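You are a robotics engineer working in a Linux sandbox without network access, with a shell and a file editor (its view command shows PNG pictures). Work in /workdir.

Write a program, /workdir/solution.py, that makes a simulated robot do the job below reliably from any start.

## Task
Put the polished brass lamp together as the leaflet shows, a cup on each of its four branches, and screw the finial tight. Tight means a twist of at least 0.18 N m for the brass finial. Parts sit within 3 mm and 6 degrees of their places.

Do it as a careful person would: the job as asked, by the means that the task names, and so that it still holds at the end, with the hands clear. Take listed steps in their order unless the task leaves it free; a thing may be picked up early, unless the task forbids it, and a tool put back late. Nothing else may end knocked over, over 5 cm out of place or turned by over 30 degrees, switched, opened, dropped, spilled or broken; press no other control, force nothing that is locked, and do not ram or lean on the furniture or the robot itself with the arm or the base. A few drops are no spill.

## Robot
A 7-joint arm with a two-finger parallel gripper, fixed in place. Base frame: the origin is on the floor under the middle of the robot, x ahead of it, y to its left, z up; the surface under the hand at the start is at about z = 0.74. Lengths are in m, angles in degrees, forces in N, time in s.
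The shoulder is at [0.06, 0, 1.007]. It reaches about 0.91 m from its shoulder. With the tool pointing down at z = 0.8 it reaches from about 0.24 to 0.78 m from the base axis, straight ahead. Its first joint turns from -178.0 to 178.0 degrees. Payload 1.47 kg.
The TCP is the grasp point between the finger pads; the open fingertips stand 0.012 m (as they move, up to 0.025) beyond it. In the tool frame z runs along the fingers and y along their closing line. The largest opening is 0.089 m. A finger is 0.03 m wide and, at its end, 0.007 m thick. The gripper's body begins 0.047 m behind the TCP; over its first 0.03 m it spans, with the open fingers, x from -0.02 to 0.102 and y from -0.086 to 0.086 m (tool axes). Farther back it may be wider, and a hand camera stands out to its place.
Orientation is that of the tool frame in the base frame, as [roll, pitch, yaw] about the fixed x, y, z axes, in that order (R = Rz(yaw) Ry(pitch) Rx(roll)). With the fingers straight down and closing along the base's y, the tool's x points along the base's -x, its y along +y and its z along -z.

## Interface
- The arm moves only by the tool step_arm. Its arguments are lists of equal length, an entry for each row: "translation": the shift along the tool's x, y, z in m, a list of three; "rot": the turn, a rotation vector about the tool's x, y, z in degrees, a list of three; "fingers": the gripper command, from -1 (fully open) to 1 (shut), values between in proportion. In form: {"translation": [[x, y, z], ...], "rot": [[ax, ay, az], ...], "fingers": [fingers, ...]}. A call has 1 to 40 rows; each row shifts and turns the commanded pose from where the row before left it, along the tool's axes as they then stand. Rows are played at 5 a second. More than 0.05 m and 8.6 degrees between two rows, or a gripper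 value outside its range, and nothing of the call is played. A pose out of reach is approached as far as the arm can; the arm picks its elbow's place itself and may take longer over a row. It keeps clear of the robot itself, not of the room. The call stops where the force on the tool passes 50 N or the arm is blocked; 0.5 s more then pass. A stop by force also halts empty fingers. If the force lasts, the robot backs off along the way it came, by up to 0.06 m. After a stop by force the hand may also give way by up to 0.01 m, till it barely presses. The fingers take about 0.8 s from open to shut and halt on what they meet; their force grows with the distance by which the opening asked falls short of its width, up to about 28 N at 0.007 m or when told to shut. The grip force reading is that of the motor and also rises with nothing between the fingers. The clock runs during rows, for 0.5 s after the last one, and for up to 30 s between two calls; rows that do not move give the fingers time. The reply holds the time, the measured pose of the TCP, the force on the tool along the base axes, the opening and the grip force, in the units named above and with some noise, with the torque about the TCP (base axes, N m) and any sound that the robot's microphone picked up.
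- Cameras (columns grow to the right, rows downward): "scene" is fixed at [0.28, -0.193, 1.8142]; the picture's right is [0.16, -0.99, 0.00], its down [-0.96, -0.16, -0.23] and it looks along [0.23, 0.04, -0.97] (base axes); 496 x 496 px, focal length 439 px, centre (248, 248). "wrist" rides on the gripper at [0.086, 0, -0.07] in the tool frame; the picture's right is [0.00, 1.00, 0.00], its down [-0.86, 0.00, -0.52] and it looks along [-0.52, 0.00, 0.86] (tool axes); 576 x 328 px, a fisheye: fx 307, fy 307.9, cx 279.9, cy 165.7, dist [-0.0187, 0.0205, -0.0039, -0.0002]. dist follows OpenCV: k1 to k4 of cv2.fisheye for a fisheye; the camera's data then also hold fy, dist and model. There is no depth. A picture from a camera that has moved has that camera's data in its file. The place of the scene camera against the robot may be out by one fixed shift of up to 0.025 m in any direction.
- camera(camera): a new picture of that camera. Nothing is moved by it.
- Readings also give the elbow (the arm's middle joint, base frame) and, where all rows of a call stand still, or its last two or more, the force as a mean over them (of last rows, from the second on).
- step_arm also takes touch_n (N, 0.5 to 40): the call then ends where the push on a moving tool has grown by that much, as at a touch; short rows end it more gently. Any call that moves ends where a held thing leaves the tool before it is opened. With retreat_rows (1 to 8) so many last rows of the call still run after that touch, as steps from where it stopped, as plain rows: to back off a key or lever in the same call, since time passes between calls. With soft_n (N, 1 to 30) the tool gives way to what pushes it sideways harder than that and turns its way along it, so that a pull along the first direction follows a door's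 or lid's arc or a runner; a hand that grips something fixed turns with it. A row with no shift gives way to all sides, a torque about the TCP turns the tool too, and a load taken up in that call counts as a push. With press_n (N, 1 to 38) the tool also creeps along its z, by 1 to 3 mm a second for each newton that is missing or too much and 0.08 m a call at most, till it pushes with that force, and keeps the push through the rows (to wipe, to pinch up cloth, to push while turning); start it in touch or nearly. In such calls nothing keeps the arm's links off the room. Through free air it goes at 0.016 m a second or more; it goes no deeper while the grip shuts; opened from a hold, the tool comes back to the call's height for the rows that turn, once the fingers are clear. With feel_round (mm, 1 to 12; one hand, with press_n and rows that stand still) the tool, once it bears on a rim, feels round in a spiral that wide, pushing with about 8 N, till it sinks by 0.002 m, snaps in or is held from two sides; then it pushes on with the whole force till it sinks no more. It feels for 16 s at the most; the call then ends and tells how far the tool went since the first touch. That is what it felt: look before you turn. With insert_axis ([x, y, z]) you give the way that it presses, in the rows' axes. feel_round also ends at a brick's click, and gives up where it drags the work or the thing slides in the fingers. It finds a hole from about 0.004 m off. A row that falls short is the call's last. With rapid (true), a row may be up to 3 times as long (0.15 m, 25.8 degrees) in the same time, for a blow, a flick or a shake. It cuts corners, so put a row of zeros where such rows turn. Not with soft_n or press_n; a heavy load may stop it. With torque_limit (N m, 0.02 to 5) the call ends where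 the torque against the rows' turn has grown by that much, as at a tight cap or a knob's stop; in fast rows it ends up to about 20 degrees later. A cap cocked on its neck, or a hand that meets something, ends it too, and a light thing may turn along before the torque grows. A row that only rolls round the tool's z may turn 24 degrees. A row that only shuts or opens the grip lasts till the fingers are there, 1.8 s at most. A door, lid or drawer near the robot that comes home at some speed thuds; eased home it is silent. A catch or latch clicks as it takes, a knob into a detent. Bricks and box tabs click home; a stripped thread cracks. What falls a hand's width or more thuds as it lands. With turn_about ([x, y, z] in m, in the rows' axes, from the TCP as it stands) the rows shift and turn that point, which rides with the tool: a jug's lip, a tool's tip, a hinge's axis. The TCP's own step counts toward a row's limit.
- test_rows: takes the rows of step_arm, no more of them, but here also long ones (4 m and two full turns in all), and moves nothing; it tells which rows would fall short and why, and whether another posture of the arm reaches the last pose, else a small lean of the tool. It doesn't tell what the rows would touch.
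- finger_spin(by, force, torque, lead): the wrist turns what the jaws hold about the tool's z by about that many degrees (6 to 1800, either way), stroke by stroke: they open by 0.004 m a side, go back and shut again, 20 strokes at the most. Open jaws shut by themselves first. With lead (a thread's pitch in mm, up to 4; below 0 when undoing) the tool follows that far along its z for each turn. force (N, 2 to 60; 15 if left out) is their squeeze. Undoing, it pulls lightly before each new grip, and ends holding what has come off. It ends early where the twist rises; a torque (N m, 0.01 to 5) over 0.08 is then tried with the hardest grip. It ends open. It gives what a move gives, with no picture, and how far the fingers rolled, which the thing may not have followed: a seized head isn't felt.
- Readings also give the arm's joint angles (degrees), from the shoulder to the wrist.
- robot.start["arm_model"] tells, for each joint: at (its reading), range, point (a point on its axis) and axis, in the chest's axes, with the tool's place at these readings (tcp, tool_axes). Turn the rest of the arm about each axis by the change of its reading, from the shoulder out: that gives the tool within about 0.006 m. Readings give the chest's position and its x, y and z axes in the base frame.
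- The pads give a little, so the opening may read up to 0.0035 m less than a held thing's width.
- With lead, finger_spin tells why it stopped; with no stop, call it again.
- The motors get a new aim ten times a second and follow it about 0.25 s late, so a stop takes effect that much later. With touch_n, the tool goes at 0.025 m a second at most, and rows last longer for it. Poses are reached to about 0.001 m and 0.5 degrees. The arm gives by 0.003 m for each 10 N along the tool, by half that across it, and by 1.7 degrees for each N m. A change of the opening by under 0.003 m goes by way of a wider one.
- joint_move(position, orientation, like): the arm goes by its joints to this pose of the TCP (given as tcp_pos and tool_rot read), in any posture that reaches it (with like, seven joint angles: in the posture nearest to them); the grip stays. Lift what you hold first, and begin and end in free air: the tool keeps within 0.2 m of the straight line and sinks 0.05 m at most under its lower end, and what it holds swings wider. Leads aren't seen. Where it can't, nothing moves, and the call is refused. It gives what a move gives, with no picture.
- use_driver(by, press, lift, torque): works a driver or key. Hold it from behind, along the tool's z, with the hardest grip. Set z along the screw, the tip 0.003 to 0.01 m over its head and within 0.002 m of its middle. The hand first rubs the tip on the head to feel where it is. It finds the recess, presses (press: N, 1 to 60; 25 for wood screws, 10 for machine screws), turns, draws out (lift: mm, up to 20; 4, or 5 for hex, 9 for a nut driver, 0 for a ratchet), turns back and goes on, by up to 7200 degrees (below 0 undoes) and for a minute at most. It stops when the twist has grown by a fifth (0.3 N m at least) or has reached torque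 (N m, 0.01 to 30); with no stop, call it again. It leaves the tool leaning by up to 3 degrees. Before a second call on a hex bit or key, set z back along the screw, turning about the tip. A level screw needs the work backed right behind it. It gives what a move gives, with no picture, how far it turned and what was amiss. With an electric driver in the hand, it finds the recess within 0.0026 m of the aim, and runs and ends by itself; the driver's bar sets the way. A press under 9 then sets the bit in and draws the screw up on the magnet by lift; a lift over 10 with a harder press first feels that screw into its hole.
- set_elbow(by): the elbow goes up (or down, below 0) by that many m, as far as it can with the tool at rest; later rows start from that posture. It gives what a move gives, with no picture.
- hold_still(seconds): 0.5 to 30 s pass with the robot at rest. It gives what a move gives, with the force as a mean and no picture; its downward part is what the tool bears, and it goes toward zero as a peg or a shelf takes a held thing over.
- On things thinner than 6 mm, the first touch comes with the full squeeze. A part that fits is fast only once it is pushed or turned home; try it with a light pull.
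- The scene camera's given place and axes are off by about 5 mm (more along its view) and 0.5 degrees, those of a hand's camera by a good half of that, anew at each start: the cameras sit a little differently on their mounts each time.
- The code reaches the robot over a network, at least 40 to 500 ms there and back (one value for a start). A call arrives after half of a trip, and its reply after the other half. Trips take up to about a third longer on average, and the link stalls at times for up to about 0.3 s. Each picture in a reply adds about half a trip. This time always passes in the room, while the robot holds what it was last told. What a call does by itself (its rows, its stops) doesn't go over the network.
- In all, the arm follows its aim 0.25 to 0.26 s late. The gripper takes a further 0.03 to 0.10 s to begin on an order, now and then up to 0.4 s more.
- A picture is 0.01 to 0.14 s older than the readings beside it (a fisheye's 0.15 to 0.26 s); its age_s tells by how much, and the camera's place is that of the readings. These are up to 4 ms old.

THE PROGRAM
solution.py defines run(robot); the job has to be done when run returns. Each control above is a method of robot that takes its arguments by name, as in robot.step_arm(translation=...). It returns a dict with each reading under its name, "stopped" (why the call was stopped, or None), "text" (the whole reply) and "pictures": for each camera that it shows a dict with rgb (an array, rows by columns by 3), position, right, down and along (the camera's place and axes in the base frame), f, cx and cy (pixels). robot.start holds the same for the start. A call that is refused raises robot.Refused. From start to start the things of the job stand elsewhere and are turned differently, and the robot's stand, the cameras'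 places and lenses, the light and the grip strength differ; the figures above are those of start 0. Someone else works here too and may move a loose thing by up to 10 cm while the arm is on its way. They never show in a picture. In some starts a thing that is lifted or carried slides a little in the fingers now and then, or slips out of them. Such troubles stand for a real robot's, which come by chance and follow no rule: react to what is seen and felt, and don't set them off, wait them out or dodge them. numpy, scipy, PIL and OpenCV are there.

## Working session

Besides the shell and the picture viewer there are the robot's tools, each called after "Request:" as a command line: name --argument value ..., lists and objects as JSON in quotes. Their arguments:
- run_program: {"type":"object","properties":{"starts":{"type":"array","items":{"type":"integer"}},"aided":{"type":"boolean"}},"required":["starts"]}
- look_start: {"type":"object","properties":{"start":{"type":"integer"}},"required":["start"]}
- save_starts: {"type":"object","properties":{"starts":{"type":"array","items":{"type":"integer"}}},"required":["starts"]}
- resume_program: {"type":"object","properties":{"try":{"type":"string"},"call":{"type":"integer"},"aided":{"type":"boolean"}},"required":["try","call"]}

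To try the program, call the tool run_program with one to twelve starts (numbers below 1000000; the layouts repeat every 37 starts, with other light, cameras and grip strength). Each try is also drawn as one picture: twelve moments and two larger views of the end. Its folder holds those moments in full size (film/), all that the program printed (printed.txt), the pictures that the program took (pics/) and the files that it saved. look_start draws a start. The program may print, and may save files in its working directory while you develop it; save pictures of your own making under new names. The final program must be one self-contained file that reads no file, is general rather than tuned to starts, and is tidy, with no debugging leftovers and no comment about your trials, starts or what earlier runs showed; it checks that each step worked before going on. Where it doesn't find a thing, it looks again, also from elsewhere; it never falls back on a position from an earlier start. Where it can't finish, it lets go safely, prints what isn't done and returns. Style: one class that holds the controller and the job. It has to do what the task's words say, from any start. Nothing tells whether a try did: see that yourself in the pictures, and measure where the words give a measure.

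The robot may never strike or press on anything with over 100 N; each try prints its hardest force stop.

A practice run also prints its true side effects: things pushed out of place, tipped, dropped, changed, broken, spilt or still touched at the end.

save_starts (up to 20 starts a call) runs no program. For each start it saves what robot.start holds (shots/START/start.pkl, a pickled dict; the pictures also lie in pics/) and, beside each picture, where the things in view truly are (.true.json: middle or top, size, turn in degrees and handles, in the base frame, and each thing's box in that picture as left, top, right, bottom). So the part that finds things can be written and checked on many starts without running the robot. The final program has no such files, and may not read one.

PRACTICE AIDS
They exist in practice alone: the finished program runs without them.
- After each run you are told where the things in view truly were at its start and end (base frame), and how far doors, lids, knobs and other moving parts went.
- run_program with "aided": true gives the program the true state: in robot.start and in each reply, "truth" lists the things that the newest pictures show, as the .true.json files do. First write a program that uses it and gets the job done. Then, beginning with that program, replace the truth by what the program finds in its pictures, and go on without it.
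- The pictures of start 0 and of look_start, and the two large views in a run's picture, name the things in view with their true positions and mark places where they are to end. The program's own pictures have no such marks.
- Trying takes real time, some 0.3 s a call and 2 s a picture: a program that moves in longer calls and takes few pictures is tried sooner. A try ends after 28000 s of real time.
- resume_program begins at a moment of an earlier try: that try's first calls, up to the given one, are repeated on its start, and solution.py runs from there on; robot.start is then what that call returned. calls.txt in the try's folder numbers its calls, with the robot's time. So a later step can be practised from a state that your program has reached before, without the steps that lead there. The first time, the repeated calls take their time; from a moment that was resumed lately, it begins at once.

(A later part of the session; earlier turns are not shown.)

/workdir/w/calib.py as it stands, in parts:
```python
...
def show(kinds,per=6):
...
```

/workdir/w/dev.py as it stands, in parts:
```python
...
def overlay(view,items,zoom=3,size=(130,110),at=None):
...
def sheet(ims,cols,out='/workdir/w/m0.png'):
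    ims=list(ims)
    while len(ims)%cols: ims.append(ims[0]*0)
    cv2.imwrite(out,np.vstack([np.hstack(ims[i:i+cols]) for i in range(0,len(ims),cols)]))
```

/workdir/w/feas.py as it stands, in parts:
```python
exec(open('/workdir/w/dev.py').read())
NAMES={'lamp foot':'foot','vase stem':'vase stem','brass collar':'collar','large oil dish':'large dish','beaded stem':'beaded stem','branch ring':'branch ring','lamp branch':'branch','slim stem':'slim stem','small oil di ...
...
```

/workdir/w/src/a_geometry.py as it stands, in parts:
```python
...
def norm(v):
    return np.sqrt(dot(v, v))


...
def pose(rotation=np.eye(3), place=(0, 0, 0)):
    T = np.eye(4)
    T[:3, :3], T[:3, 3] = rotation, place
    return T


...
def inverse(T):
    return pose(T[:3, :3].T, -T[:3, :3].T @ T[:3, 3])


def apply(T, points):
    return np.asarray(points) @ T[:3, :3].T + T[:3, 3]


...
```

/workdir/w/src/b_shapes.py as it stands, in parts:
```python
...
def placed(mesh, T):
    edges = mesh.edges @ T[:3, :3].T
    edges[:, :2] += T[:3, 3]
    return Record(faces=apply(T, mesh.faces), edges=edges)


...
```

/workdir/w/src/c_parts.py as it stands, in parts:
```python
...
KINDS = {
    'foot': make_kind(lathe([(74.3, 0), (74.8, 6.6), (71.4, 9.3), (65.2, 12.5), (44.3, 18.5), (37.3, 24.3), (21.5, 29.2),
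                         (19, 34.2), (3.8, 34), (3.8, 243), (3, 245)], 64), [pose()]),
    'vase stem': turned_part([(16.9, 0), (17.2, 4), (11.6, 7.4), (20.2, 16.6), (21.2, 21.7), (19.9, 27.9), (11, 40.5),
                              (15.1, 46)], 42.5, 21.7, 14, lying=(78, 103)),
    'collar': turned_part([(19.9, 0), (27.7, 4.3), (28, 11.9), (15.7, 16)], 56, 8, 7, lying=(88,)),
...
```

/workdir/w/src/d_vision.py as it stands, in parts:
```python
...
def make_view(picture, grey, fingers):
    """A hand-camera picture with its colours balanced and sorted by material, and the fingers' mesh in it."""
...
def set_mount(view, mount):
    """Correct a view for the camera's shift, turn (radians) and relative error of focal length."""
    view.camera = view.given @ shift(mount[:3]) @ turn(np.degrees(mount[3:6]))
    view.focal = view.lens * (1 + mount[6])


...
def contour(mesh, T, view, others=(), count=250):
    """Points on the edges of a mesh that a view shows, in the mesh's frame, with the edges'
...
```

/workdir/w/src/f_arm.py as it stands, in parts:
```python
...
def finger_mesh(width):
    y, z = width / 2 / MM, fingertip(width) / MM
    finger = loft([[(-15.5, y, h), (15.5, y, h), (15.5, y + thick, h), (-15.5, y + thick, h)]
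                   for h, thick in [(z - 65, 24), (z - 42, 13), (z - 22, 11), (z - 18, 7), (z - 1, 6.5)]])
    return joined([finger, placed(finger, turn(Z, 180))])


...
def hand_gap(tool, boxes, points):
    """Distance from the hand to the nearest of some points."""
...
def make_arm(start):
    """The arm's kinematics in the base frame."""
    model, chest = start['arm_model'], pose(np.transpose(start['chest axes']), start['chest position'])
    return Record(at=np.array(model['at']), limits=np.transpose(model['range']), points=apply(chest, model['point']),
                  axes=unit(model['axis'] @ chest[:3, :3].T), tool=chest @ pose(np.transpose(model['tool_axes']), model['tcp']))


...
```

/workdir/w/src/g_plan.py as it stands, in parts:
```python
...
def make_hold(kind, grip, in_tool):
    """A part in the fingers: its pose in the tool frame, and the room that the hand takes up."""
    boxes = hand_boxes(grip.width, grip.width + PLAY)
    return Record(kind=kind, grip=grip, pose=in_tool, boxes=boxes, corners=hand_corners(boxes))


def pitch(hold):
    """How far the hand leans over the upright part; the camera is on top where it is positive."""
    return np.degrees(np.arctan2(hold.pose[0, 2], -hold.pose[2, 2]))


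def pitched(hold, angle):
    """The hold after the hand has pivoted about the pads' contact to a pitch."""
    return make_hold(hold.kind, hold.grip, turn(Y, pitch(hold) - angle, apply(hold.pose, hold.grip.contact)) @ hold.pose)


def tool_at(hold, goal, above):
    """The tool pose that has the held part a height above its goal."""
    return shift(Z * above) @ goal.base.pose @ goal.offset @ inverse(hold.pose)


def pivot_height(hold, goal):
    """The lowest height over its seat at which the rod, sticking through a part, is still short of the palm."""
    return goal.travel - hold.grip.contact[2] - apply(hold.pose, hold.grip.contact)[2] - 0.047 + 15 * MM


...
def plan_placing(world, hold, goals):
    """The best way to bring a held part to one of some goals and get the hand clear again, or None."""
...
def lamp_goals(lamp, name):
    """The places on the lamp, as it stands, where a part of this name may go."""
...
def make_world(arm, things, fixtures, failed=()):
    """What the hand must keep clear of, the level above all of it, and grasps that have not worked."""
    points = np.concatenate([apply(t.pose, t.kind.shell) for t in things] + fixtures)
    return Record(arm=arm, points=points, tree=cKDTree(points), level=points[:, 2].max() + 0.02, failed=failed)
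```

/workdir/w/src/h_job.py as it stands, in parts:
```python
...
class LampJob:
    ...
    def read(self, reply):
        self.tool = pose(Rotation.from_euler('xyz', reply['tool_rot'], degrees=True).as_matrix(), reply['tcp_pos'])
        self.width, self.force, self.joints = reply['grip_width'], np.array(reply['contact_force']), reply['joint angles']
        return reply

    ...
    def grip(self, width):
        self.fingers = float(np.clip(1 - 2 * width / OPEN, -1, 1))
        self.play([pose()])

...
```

```bash
cd /workdir; cut -c1-230 runs/016_start19/printed.txt | head -150
```

```text
     35.3 #11 track foot+0 [  5.4   1.9 740. ] ln0.0 hd0 q0.03 len1112 | true lamp foot d[-528.6   -3.1    0.5] tilt 0 
     35.3 #11 track foot+0 [536.6   4.6 740. ] ln0.0 hd0 q0.46 len1970 | true lamp foot d[ 2.6 -0.4  0.5] tilt 0 
     35.3 #11 track foot+0 [485.7 288.2 740. ] ln0.0 hd-0 q0.14 len1820 | true lamp foot d[-48.3 283.2   0.5] tilt 0 
     35.3 #11 track foot+0 [339.3 -33.7 740. ] ln0.0 hd-0 q0.04 len1388 | true lamp foot d[-194.7  -38.7    0.5] tilt 0 
     55.1 #15 calibrate [-0.9104  1.8818  3.9618] [-0.0479 -0.0428  0.298 ] 0.0021 foot [533.6   5.3 740. ] ln0.0 hd0 
     55.1 #15 survey large dish [0.481 0.282 0.753] 0 q0.57; small dish [ 0.348 -0.005  0.75 ] 0 q0.61; branch ring [0.657 0.257 0.75 ] 0 q0.54; collar [0.336 0.335 0.748] 0 q0.64; cup [ 0.458 -0.444  0.755] 0 q0.56; cup [ 0.55  -
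==   55.1 PICK vase stem [374.4 110.4 740. ] ln0.0 hd0 grip 42 pitch -10 cost 1.61 [19.33  0.33 -0.24  0.76  9.97 -4.33]
     87.9 #15 climb [ -27.    1.   28.   92.   -0.   88. -134.] 
     94.5 #16 sight vase stem [374.5 110.  740. ] ln0.0 hd0 q[np.float64(0.62)] | true vase stem d[-0.5  0.   0. ] tilt 0 
        98.2 play 4 {'touch_n': 5} [377.  110.5 774.8] F [0.  0.1 0. ] T [0.0, 0.02, 0.02] w 0.0548 
     98.2 #17 sight vase stem [374.1 109.8 740. ] ln0.0 hd-0 q[np.float64(0.54)] | true vase stem d[-1.  -0.2  0. ] tilt 0 
       102.2 play 1 {'touch_n': 5} [374.7 109.7 770.1] F [ 0.  -0.2 -0.2] T [0.02, 0.03, 0.02] w 0.0548 
    109.4 #17 climb [ -4. -20.  18. 109.   5. 100.  -2.] 
    109.4 #18 find_in_hand [0.7 0.1 8.1] pitch -10.8 roll 0.1 w0.0436 q[np.float64(0.48), np.float64(0.17), np.float64(0.09), np.float64(0.19), np.float64(0.17), np.float64(0.13), np.float64(0.2), np.float64(0.18), np.float64(0.13
    109.4 PLACE table [380. 140. 740.] ln0.0 hd0  cost 0.87 [23.63  0.35 -0.21  1.43 10.73 -8.25]
    112.0 #18 climb [ -4. -20.  18. 109.   5. 100.  -2.] 
    115.3 #19 find_in_hand [ 0.9 -0.2  8. ] pitch -10.5 roll 0.1 w0.0436 q[np.float64(0.53)] | true vase stem d[-0.6  0.5  0.5] tilt 1 
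       120.4 play 9 {'touch_n': np.float64(5.323466639627531)} [380.8 141.1 770.3] F [-0.3 -0.1 -4.7] T [-0.01, -0.01, 0.02] w 0.0436 row 7: the force on the tool changed 
    120.4 #19 lower above 0.5 F [-0.3 -0.1 -4.7] 
==  122.7 PICK vase stem [380.2 141.  740.5] ln0.2 hd0 grip 42 pitch 0 cost 1.60 [23.79  0.35 -0.24 -0.25  0.04 -8.79]
    135.2 #19 climb [  0. -15.  19. 105.   5.  99.   3.] 
    138.5 #20 sight vase stem [380.3 140.7 740.5] ln0.2 hd0 q[np.float64(0.6)] | true vase stem d[-0.7 -0.2  0.5] tilt 0 
       142.2 play 3 {'touch_n': 5} [381.  140.6 773.7] F [ 0.5 -0.2  0.1] T [-0.02, 0.03, -0.01] w 0.0544 
    142.2 #21 sight vase stem [380.9 140.9 740.5] ln0.2 hd0 q[np.float64(0.6)] | true vase stem d[-0.1 -0.   0.5] tilt 0 
       146.2 play 1 {'touch_n': 5} [380.6 141.4 772.2] F [-0.2  0.9  0.4] T [0.03, 0.0, -0.02] w 0.0544 
    151.8 #21 climb [ -0. -26.  18. 115.   8.  89.   1.] 
    151.8 #22 find_in_hand [-0.2 -0.2 10.4] pitch -0.6 roll -0.0 w0.0438 q[np.float64(0.55)] | true vase stem d[-0.3  0.1 -0.1] tilt 0 
    151.8 PLACE lamp [533.6   5.3 774. ] ln0.0 hd60 pivot cost 1.28 [ 0.67  0.47  0.03 -0.58  0.19 73.93]
    153.9 #22 climb [ -0. -26.  18. 115.   8.  90.   1.] 
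    157.6 #23 find_in_hand [ 0.1 -0.4 11.4] pitch -0.2 roll 0.3 w0.0438 q[np.float64(0.57)] | true vase stem d[-0.6 -0.5 -0.1] tilt 1 
    157.6 #23 track foot+0 [533.5   5.6 740. ] ln0.0 hd0 q0.72 len564 | true lamp foot d[-0.5  0.6  0.5] tilt 0 
    159.4 #24 find_in_hand [ 0.4 -0.5 10.4] pitch -0.3 roll 0.2 w0.0438 q[np.float64(0.57)] | true vase stem d[-0.6 -0.   0.1] tilt 0 
    159.4 #24 track foot+0 [533.5   5.6 740. ] ln0.0 hd0 q0.74 len580 | true lamp foot d[-0.5  0.6  0.5] tilt 0 
       164.1 play 4 {'touch_n': 3} [ 534.6    4.5 1010.4] F [ 0.8 -0.3 -3.8] T [0.0, 0.0, 0.01] w 0.0438 
    164.1 #24 engage depth 6.7 
       165.9 play 4 {'touch_n': 12} [533.7   5.7 980.3] F [ 1.1 -0.7 -4. ] T [0.01, -0.03, 0.02] w 0.0438 
       167.6 play 3 {'touch_n': 12} [534.7   4.7 953.3] F [-2.5  1.3 -2.8] T [0.01, 0.07, 0.01] w 0.0438 
    167.6 #24 lower above 147.2 F [-2.5  1.3 -2.8] 
       170.7 play 12 {} [536.9  12.5 951.5] F [-3.4  2.5 -4. ] T [0.06, 0.0, 0.0] w 0.0438 
    170.7 #25 find_in_hand [-2.1 -0.6 11.5] pitch -40.1 roll 0.7 w0.0438 q[np.float64(0.57)] | true vase stem d[-1.  -0.1  0.3] tilt 0 
       173.1 play 4 {'touch_n': np.float64(7.323466639627531)} [536.5  12.7 922.4] F [-4.6  4.1 -2.2] T [-0.01, -0.03, -0.02] w 0.0438 
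       174.9 play 4 {'touch_n': np.float64(7.323466639627531)} [535.9  12.7 890.6] F [ 0.5  0.7 -3.7] T [0.01, -0.01, -0.01] w 0.0438 
       176.8 play 4 {'touch_n': np.float64(7.323466639627531)} [535.8  12.7 861.5] F [ 0.3  1.3 -3.7] T [0.03, 0.01, -0.02] w 0.0438 
       178.7 play 4 {'touch_n': np.float64(7.323466639627531)} [535.3  13.7 831.6] F [ 2.3 -1.4 -1.9] T [0.01, 0.06, 0.03] w 0.0438 
       180.1 play 3 {'touch_n': np.float64(7.323466639627531)} [536.2  13.3 810.6] F [-0.6  0.7 -3. ] T [0.02, -0.01, 0.02] w 0.0438 
       181.9 play 5 {'touch_n': np.float64(7.323466639627531)} [535.4  13.4 803.5] F [-0.3  0.3 -3.1] T [0.04, 0.01, -0.03] w 0.0438 row 5: the force on the tool changed 
    181.9 #25 lower above 0.3 F [-0.3  0.3 -3.1] 
    184.1 #26 track vase stem+0 [533.4   5.3 773.9] ln1.5 hd60 q0.31 len534 | true vase stem d[-0.6 -0.4 -0.1] tilt 0 
    184.1 #26 seated vase stem True off [-0.  -0.3 -0.1] 
==  184.1 PICK collar [335.6 335.4 740. ] ln0.0 hd0 grip 56 pitch -0 cost 0.98 [50.59  0.43 -0.24 -0.    0.   -5.59]
    188.6 #26 climb [ 14.  18.  10.  75. -36. 111. -57.] 
    193.7 #27 sight collar [334.  335.7 740. ] ln0.0 hd0 q[np.float64(0.04)] | true brass collar d[-59.  -43.3  -0. ] tilt 0 EXC
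Trouble: the collar is not where it was seen
    198.7 #27 climb [ 26.  -8.  22. 101.   3.  87.   2.] 
    230.6 #39 track foot+1 [533.4   5.6 740. ] ln0.0 hd-0 q0.52 len2444 | true lamp foot d[-0.6  0.5  0.5] tilt 0 
    230.6 #39 track foot+1 [533.4   5.5 740. ] ln0.0 hd-0 q0.52 len2444 | true lamp foot d[-0.6  0.5  0.5] tilt 0 
    230.6 #39 track foot+1 [485.7 281.6 740. ] ln0.0 hd-0 q0.11 len2298 | true lamp foot d[-48.3 276.6   0.5] tilt 0 
    230.6 #39 track foot+1 [325.2 -27.  740. ] ln0.0 hd0 q0.04 len1808 | true lamp foot d[-208.8  -32.     0.5] tilt 0 
    250.9 #43 track foot+1 [533.6   5.2 740. ] ln0.0 hd-0 q0.62 len2420 | true lamp foot d[-0.4  0.2  0.5] tilt 0 
    250.9 #43 track vase stem+0 [533.1   5.3 773.6] ln0.3 hd60 q0.53 len742 | true vase stem d[-1.   0.2 -0.4] tilt 0 
    250.9 #43 seated vase stem True off [-0.5  0.1 -0.4] 
    250.9 #43 survey large dish [0.481 0.282 0.753] 0 q0.58; small dish [ 0.348 -0.005  0.75 ] 0 q0.57; branch ring [0.657 0.257 0.75 ] 0 q0.53; collar [0.392 0.38  0.748] 0 q0.67; cup [ 0.457 -0.443  0.755] 0 q0.55; cup [ 0.55  -
==  250.9 PICK collar [392.3 379.6 740. ] ln0.0 hd0 grip 56 pitch 0 cost 0.92 [48.8   0.5  -0.24 -0.    0.   -3.8 ]
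    277.3 #43 climb [ 16.  -0. -15.  93.   0.  87. 135.] 
    288.4 #44 sight collar [392.4 378.6 740. ] ln0.0 hd-0 q[np.float64(0.6)] | true brass collar d[-0.6 -0.4  0. ] tilt 0 
       292.2 play 3 {'touch_n': 5} [392.3 378.1 765. ] F [ 0.5 -0.4  0.2] T [0.02, 0.0, 0.02] w 0.068 
    292.2 #45 sight collar [392.3 378.7 740. ] ln0.0 hd0 q[np.float64(0.58)] | true brass collar d[-0.7 -0.3  0. ] tilt 0 
       296.2 play 1 {'touch_n': 5} [391.8 379.8 762.7] F [ 1.2  0.5 -0.6] T [-0.03, 0.02, 0.01] w 0.068 
    302.1 #45 climb [37.  6. 13. 86. -2. 88.  5.] 
    302.1 #46 find_in_hand [ 0.4 -0.6 14. ] pitch -0.8 roll 0.5 w0.0545 q[np.float64(0.52)] | true brass collar d[-0.3 -0.   0.9] tilt 0 
    302.1 PLACE lamp [533.6   5.2 820. ] ln0.0 hd30 pivot cost 0.95 [ 0.59  0.47  0.02 -0.93 -0.3  74.61]
    304.3 #46 climb [37.  6. 13. 86. -2. 88.  5.] 
    308.1 #47 find_in_hand [ 0.3 -0.5 14.8] pitch -0.3 roll 0.5 w0.0545 q[np.float64(0.52)] | true brass collar d[0.2 0.2 0.5] tilt 1 
    308.1 #47 track foot+1 [533.5   5.6 740. ] ln0.0 hd-0 q0.66 len696 | true lamp foot d[-0.5  0.6  0.5] tilt 0 
    310.2 #48 find_in_hand [ 0.5 -0.4 14.4] pitch -0.2 roll 0.4 w0.0545 q[np.float64(0.52)] | true brass collar d[-0.1  0.4  0.7] tilt 0 
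    310.2 #48 track foot+1 [533.6   5.5 740. ] ln0.0 hd0 q0.68 len748 | true lamp foot d[-0.4  0.4  0.5] tilt 0 
       314.9 play 4 {'touch_n': 3} [ 533.3    4.5 1001. ] F [-0.6  0.7 -2.1] T [0.0, 0.01, -0.03] w 0.0545 
    314.9 #48 engage depth 6.4 
       316.7 play 4 {'touch_n': 12} [534.    4.4 970.8] F [ 0.2  0.4 -2.6] T [-0.01, 0.02, -0.01] w 0.0545 
       318.2 play 2 {'touch_n': 12} [533.4   5.2 953.3] F [-0.4  1.  -3. ] T [0.0, -0.02, 0.0] w 0.0545 
    318.2 #48 lower above 110.9 F [-0.4  1.  -3. ] 
    321.4 #49 find_in_hand [ 0.2 -0.1 14.4] pitch -40.0 roll 0.4 w0.0516 q[np.float64(0.2), np.float64(0.12), np.float64(0.04), np.float64(0.09), np.float64(0.05), np.float64(0.07), np.float64(0.17), np.float64(0.11), np.float64(0
      heard thud 324.2
Trouble: the collar is not in the fingers as it was
    327.9 #49 climb [ 27.  20.  -4.  72. -32. 111. -59.] 
    373.0 #67 track foot+2 [533.3   5.1 740. ] ln0.0 hd-0 q0.31 len3244 | true lamp foot d[-0.7  0.1  0.5] tilt 0 
    373.0 #67 track foot+2 [533.3   5.1 740. ] ln0.0 hd-0 q0.31 len3242 | true lamp foot d[-0.7  0.1  0.5] tilt 0 
    373.0 #67 track foot+2 [486.6 280.7 740. ] ln0.0 hd-0 q0.08 len2741 | true lamp foot d[-47.4 275.7   0.5] tilt 0 
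    373.0 #67 track foot+2 [340.6 -16.7 740. ] ln0.0 hd-0 q0.03 len2721 | true lamp foot d[-193.4  -21.7    0.5] tilt 0 
    394.3 #71 track foot+2 [533.3   5.1 740. ] ln0.0 hd-0 q0.34 len3007 | true lamp foot d[-0.7  0.1  0.5] tilt 0 
    394.3 #71 track collar+0 [532.9   4.9 927.8] ln0.7 hd30 q0.06 len1228 | true brass collar d[ -1.2  -0.  107.8] tilt 0 
    394.3 #71 seated collar False off [ -0.5  -0.2 107.8] 
    394.3 #71 survey large dish [0.481 0.282 0.753] 0 q0.56; small dish [ 0.348 -0.005  0.75 ] 0 q0.62; branch ring [0.657 0.257 0.75 ] 0 q0.54; cup [ 0.457 -0.444  0.755] 0 q0.53; cup [ 0.55  -0.421  0.754] 0 q0.49; cup [ 0.354 -
==  394.3 PICK collar [545.5 -50.6 767.7] ln88.0 hd-81 grip 56 pitch 78 cost 1.32 [ -7.13   0.49  -0.22   9.59   2.83 -73.55]
    424.6 #71 climb [ -10.    0.   10.   93.    0.   87. -135.] 
    433.3 #72 sight collar [545.2 -50.  767.6] ln91.5 hd112 q[np.float64(0.12)] | true brass collar d[ 12.2 -62.9 -60.7] tilt 0 EXC
Trouble: the collar is not where it was seen
    437.4 #72 climb [-10.   7.  -3.  83.   9.  93.  67.] 
    468.6 #84 track foot+1 [533.4   5.2 740. ] ln0.0 hd-0 q0.43 len2482 | true lamp foot d[-0.6  0.2  0.5] tilt 0 
    468.6 #84 track foot+1 [533.4   5.2 740. ] ln0.0 hd-0 q0.43 len2482 | true lamp foot d[-0.6  0.2  0.5] tilt 0 
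    468.6 #84 track foot+1 [486.  281.3 740. ] ln0.0 hd-0 q0.10 len2340 | true lamp foot d[-48.  276.3   0.5] tilt 0 
    468.6 #84 track foot+1 [313.5 -18.8 740. ] ln0.0 hd-0 q0.04 len2098 | true lamp foot d[-220.5  -23.8    0.5] tilt 0 
    488.4 #88 track foot+1 [533.2   5.1 740. ] ln0.0 hd-0 q0.54 len2438 | true lamp foot d[-0.8  0.1  0.5] tilt 0 
    488.4 #88 track vase stem+0 [532.9   5.4 771.8] ln0.5 hd60 q0.12 len738 | true vase stem d[-0.3  0.5 -2.2] tilt 0 
    488.4 #88 seated vase stem False off [-0.3  0.3 -2.2] 
    488.4 #88 survey large dish [0.481 0.282 0.753] 0 q0.57; small dish [ 0.348 -0.005  0.75 ] 0 q0.60; branch ring [0.657 0.257 0.75 ] 0 q0.52; cup [ 0.457 -0.443  0.754] 0 q0.54; cup [ 0.549 -0.421  0.754] 0 q0.50; cup [ 0.354 -
Trouble: no vase stem is to be seen
    520.7 #88 climb [ -21.   -0.   22.   93.    0.   87. -135.] 
    571.7 #106 track foot+0 [533.4   5.1 740. ] ln0.0 hd-0 q0.55 len2014 | true lamp foot d[-0.6  0.1  0.5] tilt 0 
    571.7 #106 track foot+0 [533.4   5.1 740. ] ln0.0 hd-0 q0.55 len2014 | true lamp foot d[-0.6  0.1  0.5] tilt 0 
    571.7 #106 track foot+0 [488.7 281.2 740. ] ln0.0 hd-0 q0.14 len1840 | true lamp foot d[-45.3 276.2   0.5] tilt 0 
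    571.7 #106 track foot+0 [338.    2.1 740. ] ln0.0 hd-0 q0.04 len1838 | true lamp foot d[-196.    -2.9    0.5] tilt 0 
    571.7 #106 survey large dish [0.481 0.282 0.753] 0 q0.57; small dish [ 0.348 -0.005  0.75 ] 0 q0.63; branch ring [0.657 0.257 0.75 ] 0 q0.55; cup [ 0.457 -0.444  0.754] 0 q0.52; cup [ 0.55  -0.422  0.754] 0 q0.50; cup [ 0.354 
Trouble: no vase stem is to be seen
    604.1 #106 climb [-40. -20. -23. 127. -15.  34.  10.] 
    635.1 #118 track foot+0 [533.5   5.1 740. ] ln0.0 hd-0 q0.51 len1988 | true lamp foot d[-0.5  0.1  0.5] tilt 0 
    635.1 #118 track foot+0 [533.5   5.1 740. ] ln0.0 hd-0 q0.51 len1988 | true lamp foot d[-0.5  0.1  0.5] tilt 0 
    635.1 #118 track foot+0 [486.9 282.8 740. ] ln0.0 hd-0 q0.12 len1834 | true lamp foot d[-47.1 277.8   0.5] tilt 0 
    635.1 #118 track foot+0 [351.3  -2.4 740. ] ln0.0 hd-0 q0.05 len1436 | true lamp foot d[-182.7   -7.4    0.5] tilt 0 
    635.1 #118 survey large dish [0.481 0.282 0.753] 0 q0.57; small dish [ 0.348 -0.005  0.75 ] 0 q0.61; branch ring [0.657 0.257 0.75 ] 0 q0.53; cup [ 0.458 -0.443  0.755] 0 q0.54; cup [ 0.55  -0.421  0.755] 0 q0.51; cup [ 0.354 
Trouble: no vase stem is to be seen
    666.7 #118 climb [-41. -18. -10. 127.  -7.  33.   5.] 
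Not done: vase stem, collar, large dish, beaded stem, branch ring, branch, branch, branch, branch, slim stem, small dish, finial, cup, cup, cup, cup
time 666.7 cpu 219 
.
.
.
.
.
.
.
.
.
.
.
.
.
.
.
.
.
.
.
.
.
.
.
.
.
.
```

```bash
cd /workdir; cat w/dev.py; ls runs/016_start19 | head; cat runs/016_start19/calls.txt | sed -n 1,12p
```

```text
import pickle,glob,sys,os,json
for f in sorted(glob.glob('/workdir/w/src/[a-g]_*.py')): exec(compile(open(f).read(),f,'exec'))
from PIL import Image
np.set_printoptions(precision=4,suppress=True,linewidth=170)
CAM=pose(np.array([[0,1,0],[-0.856,0,-0.517],[-0.517,0,0.856]]).T,[0.0863,0,-0.0703])
def picture(f):
    p=json.load(open(f[:-4]+'.json')); p['rgb']=np.array(Image.open(f).convert('RGB')); p['file']=f; return p
def pictures(run): return [picture(f) for f in sorted(glob.glob(f'/workdir/runs/{run}/pics/*_wrist.png'))]
def views_of(pics,width=0.0886,grey=None):
    grey=table_colour(pics) if grey is None else grey; out=[]
    for p in pics:
        tool=pose(np.transpose([p['right'],p['down'],p['along']]),p['position'])@inverse(CAM)
        v=make_view(p,grey,placed(finger_mesh(width),tool)); v.rgb=p['rgb']; v.tool=tool; v.file=p['file']; out.append(v)
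    return out
def truth(start): return json.load(open(f'/workdir/shots/{start%37}/pics/000_scene.true.json'))['things']
def overlay(view,items,zoom=3,size=(130,110),at=None):
    im=np.ascontiguousarray(view.rgb[...,::-1]); im=(255*(im/255.)**0.8).astype(np.uint8)
    px=[contour_pixels(l,T,view)[0] for l,T in items]
    c=np.concatenate(px); c=(c.min(0)+c.max(0))/2 if at is None else at
    o=c-np.array(size)/2
    M=np.array([[zoom,0,-o[0]*zoom],[0,zoom,-o[1]*zoom]],float)
    im=cv2.warpAffine(im,M,(int(size[0]*zoom),int(size[1]*zoom)),flags=cv2.INTER_CUBIC)
    for (l,T),p in zip(items,px):
        for q,k in zip((p-o)*zoom,l.outer): cv2.circle(im,(int(q[0]*8),int(q[1]*8)),8,(0,255,0) if k else (255,0,255),-1,cv2.LINE_AA,3)
    return im
def whole(view,things,zoom=1.0):
    items=[(contour(m,T,view),T) for m,T in things]; items=[i for i in items if len(i[0].points)]
    if not items: return cv2.resize(np.ascontiguousarray(view.rgb[...,::-1]),None,fx=zoom,fy=zoom)
    return overlay(view,items,zoom,(576,328),np.array([288,164]))
def sheet(ims,cols,out='/workdir/w/m0.png'):
    ims=list(ims)
    while len(ims)%cols: ims.append(ims[0]*0)
    cv2.imwrite(out,np.vstack([np.hstack(ims[i:i+cols]) for i in range(0,len(ims),cols)]))
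calls.txt
film
film.png
log.pkl
pics
printed.txt
solution.py
1 1.2 s step_arm
2 4.6 s joint_move
3 6.8 s step_arm
4 7.2 s camera
5 9.5 s step_arm
6 9.9 s camera
7 12.1 s step_arm
8 12.5 s camera
9 14.6 s step_arm
10 15.1 s camera
11 17.2 s step_arm
12 17.6 s camera
```

```bash
cd /workdir; cat >> w/dev.py <<'E'
def load(run):
    d=pickle.load(open(glob.glob(f'/workdir/runs/{run}*/log.pkl')[0],'rb')); return d
def logview(d,n):
    e=d['log'][n]; v=make_view(e['pic'],d['grey'],placed(finger_mesh(e['width']),e['tool'])); set_mount(v,d['mount']); v.rgb=e['pic']['rgb']; v.tool=e['tool']; return v,e
E
cat > w/show.py <<'E'
# show.py run n n n ... [z=zoom] [raw] [c=cols]
exec(open('/workdir/w/dev.py').read())
a=sys.argv[2:]; o=dict(x.split('=') for x in a if '=' in x); ns=[int(x) for x in a if x.isdigit()]
d=load(sys.argv[1]); ims=[]; z=float(o.get('z',1.4))
for n in ns:
    v,e=logview(d,n)
    things=[] if 'raw' in a or not e['marks'] else [(KINDS[nm].mesh,T) for nm,T in e['marks'][int(o.get('m',-1))][1] if nm]
    items=[(contour(m,T,v,[apply(T2,m2.faces) for m2,T2 in things if T2 is not T and norm((T-T2)[:3,3])<0.25]),T) for m,T in things]; items=[i for i in items if len(i[0].points)]
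    box=[int(x) for x in o.get('box','0,0,576,328').split(',')]
    size=(box[2]-box[0],box[3]-box[1]); at=np.array([box[0]+box[2],box[1]+box[3]])/2
    if not items: items=[(Record(points=np.zeros((1,3)),along=np.ones((1,3)),outer=[0]),pose())]
    im=overlay(v,items,z,size,at); cv2.putText(im,f'#{n} t{e["t"]:.0f}',(4,16),0,0.55,(255,255,255),1); ims.append(im)
sheet(ims,int(o.get('c',min(2,len(ims)))))
E
export OMP_NUM_THREADS=1; python w/show.py 016 18 25 48 49
```

```text
(no output)
```

View /workdir/w/m0.png

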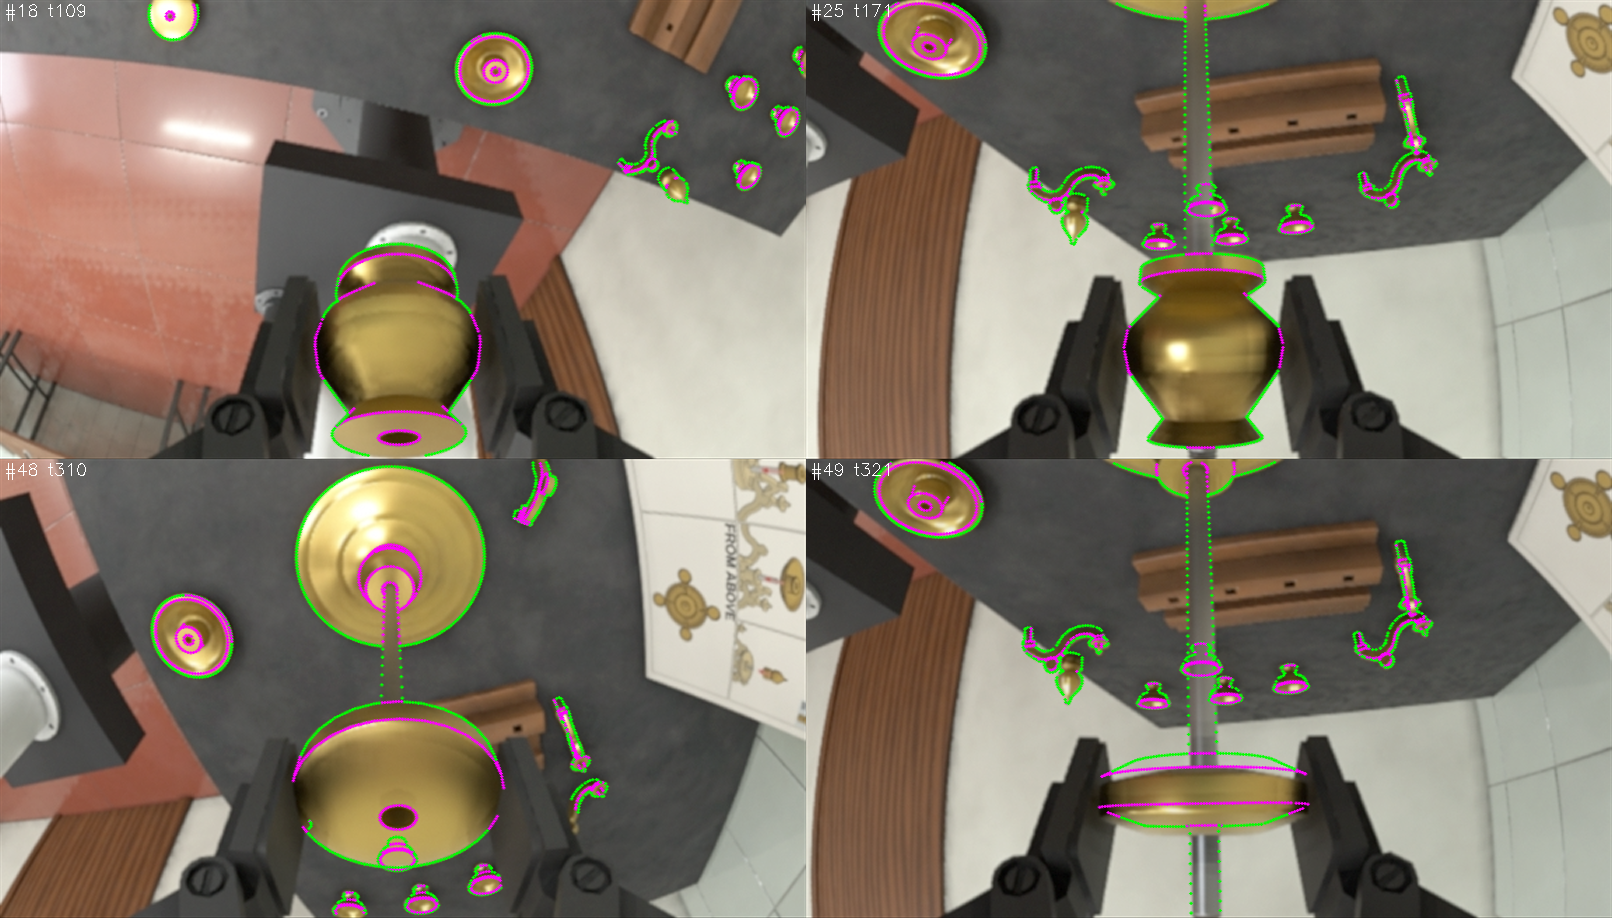

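```bash
cd /workdir; cat > w/tr.py <<'E'
# tr.py run name n n n : truth of a thing in tool frame
exec(open('/workdir/w/dev.py').read())
d=load(sys.argv[1])
for n in map(int,sys.argv[3:]):
    e=d['log'][n]
    for t in e['truth'] or []:
        if sys.argv[2] in t['name']: print(n,t['name'],t['centre'],'tilt',t['tilt'],'yaw',t['yaw'],'in tool',(apply(inverse(e['tool']),t['centre'])*1e3).round(1),'w',e['width'],'tcp',e['tool'][:3,3])
E
python w/tr.py 016 collar 46 47 48 49;  python w/tr.py 016 foot 48 49; python w/tr.py 016 vase 24 25; grep -n "^2[0-9][0-9] \|^1[0-9][0-9] " runs/016_start19/calls.txt | awk '$2>300 && $2<330'
```

```text
46 brass collar [0.393, 0.379, 1.097] tilt 0 yaw 149.0 in tool [ 0.7 -0.4 14.9] w 0.0545 tcp [0.3928 0.3783 1.1119]
47 brass collar [0.531, 0.005, 1.012] tilt 1 yaw 179.0 in tool [ 0.1 -0.6 15.3] w 0.0545 tcp [0.5315 0.005  1.0273]
48 brass collar [0.535, 0.005, 0.996] tilt 0 yaw 179.0 in tool [ 0.1 -0.3 15.1] w 0.0545 tcp [0.5352 0.0049 1.0111]
49 brass collar [0.534, 0.005, 0.941] tilt 2 yaw -172.0 in tool [-1.5  0.5 13. ] w 0.0516 tcp [0.5358 0.0144 0.95  ]
48 lamp foot [0.534, 0.005, 0.862] tilt 0 yaw -95.0 in tool [  0.3  -2.  149.1] w 0.0545 tcp [0.5352 0.0049 1.0111]
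49 lamp foot [0.534, 0.005, 0.862] tilt 0 yaw -95.0 in tool [49.5 -0.5 73.4] w 0.0516 tcp [0.5358 0.0144 0.95  ]
24 vase stem [0.534, 0.006, 1.012] tilt 0 yaw -15.0 in tool [ 0.6 -0.   9.2] w 0.0438 tcp [0.5339 0.0055 1.0212]
25 vase stem [0.535, 0.004, 0.945] tilt 0 yaw -15.0 in tool [-2.5  0.4 10.6] w 0.0438 tcp [0.5369 0.0125 0.9515]
144:144 302.1 s step_arm
145:145 302.5 s camera
146:146 304.3 s step_arm
147:147 308.1 s step_arm
148:148 308.6 s camera
149:149 310.2 s step_arm
150:150 310.6 s camera
151:151 311.8 s step_arm
152:152 312.6 s step_arm
153:153 313.5 s step_arm
154:154 314.9 s step_arm
155:155 316.7 s step_arm
156:156 318.2 s step_arm
157:157 321.4 s step_arm
158:158 321.9 s camera
159:159 324.2 s step_arm
160:160 325.4 s step_arm
161:161 326.5 s step_arm
162:162 327.9 s step_arm
```

```bash
cd /workdir; cat > w/t4.py <<'E'
exec(open('/workdir/w/dev.py').read())
d=load('016'); st=pickle.load(open('shots/19/start.pkl','rb')); arm=make_arm(st)
e=d['log'][18]; things=[Record(name=n,kind=KINDS[n],pose=T) for n,T in e['marks'][-1][1]]
lamp=things[:1]; part=things[-1]; w=make_world(arm,things[:-1],[]); w.level=1.025
hold=make_hold(part.kind,part.kind.grips[0],inverse(e['tool'])@part.pose)
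goals=lamp_goals(lamp,'vase stem')
print(plan_placing(w,hold,goals), pitch(hold), apply(hold.pose,hold.grip.contact))
for p in (-30,-35,-40,-45,-50):
  last=pitched(hold,p); g=goals[4]
  print(p,[round(hand_gap(tool_at(last,g,h),hold.boxes,w.points)*1e3,1) for h in (0,0.02,0.05,0.1,0.13,0.147,0.16)], pivot_height(hold,g))
lv=pivot_height(hold,g)
print([round(hand_gap(tool_at(pitched(hold,a),g,lv),hold.boxes,w.points)*1e3,1) for a in range(0,-50,-5)])
E
export OMP_NUM_THREADS=1; python w/t4.py; cat /tmp/f1 /tmp/f2 | awk '$1>16'
```

```text
None -10.826324640268123 [0.0007 0.0001 0.0081]
-30 [np.float64(0.0), np.float64(0.0), np.float64(0.0), np.float64(0.0), np.float64(0.0), np.float64(12.0), np.float64(17.6)] 0.14922894545415277
-35 [np.float64(0.0), np.float64(0.0), np.float64(0.0), np.float64(0.0), np.float64(4.2), np.float64(13.8), np.float64(17.8)] 0.14922894545415277
-40 [np.float64(2.1), np.float64(2.3), np.float64(0.9), np.float64(6.3), np.float64(8.8), np.float64(15.9), np.float64(18.1)] 0.14922894545415277
-45 [np.float64(3.4), np.float64(10.5), np.float64(10.0), np.float64(13.5), np.float64(13.5), np.float64(18.0), np.float64(18.6)] 0.14922894545415277
-50 [np.float64(3.6), np.float64(18.1), np.float64(18.4), np.float64(18.2), np.float64(18.1), np.float64(18.5), np.float64(18.8)] 0.14922894545415277
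[np.float64(10.0), np.float64(9.9), np.float64(10.1), np.float64(10.6), np.float64(11.5), np.float64(12.6), np.float64(14.0), np.float64(15.6), np.float64(17.6), np.float64(18.1)]
18 24s vase stem r0.44 g42 t0/0 c1.7; branch r0.50 g7 t10/6 c0.5; [branch r0.83 4->4 g21 t35 c2.7] cup r0.80 g46 t10/10 c0.6;
20 31s vase stem r0.44 g42 t0/0 c1.6; FAIL branch small dish r0.40 g26 t20/20 c1.9; cup r0.82 g46 t20/20 c0.6;
22 28s vase stem r0.48 g42 t0/0 c1.6; slim stem r0.53 g24 t20/20 c1.2; cup r0.82 g46 t20/20 c0.7;
24 24s vase stem r0.39 g42 t0/0 c1.6; branch r0.82 g21 t35/35 c2.2; small dish r0.40 g26 t10/10 c1.2; cup r0.84 g46 t20/20 c1.0;
26 23s collar r0.86 g56 t28/28 c3.1; beaded stem r0.84 g32 t28/28 c1.6; branch r0.58 g21 t20/20 c1.4;
28 41s vase stem r0.60 g42 t0/0 c1.5; branch r0.80 g7 t10/6 c0.6;
30 25s branch r0.66 g21 t10/100 c2.7; branch r0.77 g21 t28/28 c1.7; cup r0.83 g46 t28/28 c1.0;
32 20s vase stem r0.36 g42 t10/10 c1.6; branch ring r0.79 g57 t20/20 c2.1; branch r0.77 g21 t11/10 c0.9; branch r0.78 g21 t11/10 c1.3; small dish r0.46 g26 t10/10 c1.2; cup r0.80 g46 t10/10 c0.4;
34 36s FAIL collar beaded stem r0.88 g32 t42/42 c2.7; branch ring r0.81 g57 t20/20 c2.0; slim stem r0.69 g24 t20/20 c1.4; FAIL small dish cup r0.27 g46 t10/10 c0.2;
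36 24s branch r0.66 g21 t11/10 c0.8; branch r0.76 g7 t10/14 c0.9; cup r0.75 g46 t10/10 c0.4; cup r0.87 g46 t35/35 c1.5;
17 24s branch ring r0.78 g57 t10/10 c1.5; branch r0.53 g21 t10/100 c2.9;
19 24s vase stem r0.39 g42 t10/10 c1.6; slim stem r0.53 g24 t20/20 c1.1;
21 24s branch r0.88 g7 t28/24 c1.4; cup r0.80 g46 t20/20 c0.6; cup r0.82 g46 t28/28 c1.0;
23 26s cup r0.81 g46 t20/20 c0.6;
25 30s vase stem r0.45 g42 t0/0 c1.5; branch r0.68 g21 t10/100 c3.2;
27 28s vase stem r0.54 g42 t0/0 c1.5; large dish r0.74 g26 t10/10 c1.5; branch r0.69 g21 t10/110 c3.1; branch r0.76 g12 t28/72 c3.9; [branch r0.52 4->4 g7 t35 c1.8] branch r0.78 g21 t20/20 c1.2; cup r0.76 g46 t10/10 c0.5;
29 26s vase stem r0.36 g42 t10/10 c1.6; slim stem r0.67 g24 t20/20 c1.3;
31 39s vase stem r0.44 g42 t0/0 c1.6; branch r0.61 g7 t20/16 c0.9;
33 27s vase stem r0.39 g42 t10/10 c1.6; branch r0.71 g21 t10/100 c2.6; branch r0.50 g7 t10/6 c0.7; small dish r0.35 g26 t10/10 c1.0; cup r0.81 g46 t20/20 c0.6;
35 23s vase stem r0.30 g42 t10/10 c1.6; slim stem r0.37 g24 t10/10 c1.0;
```

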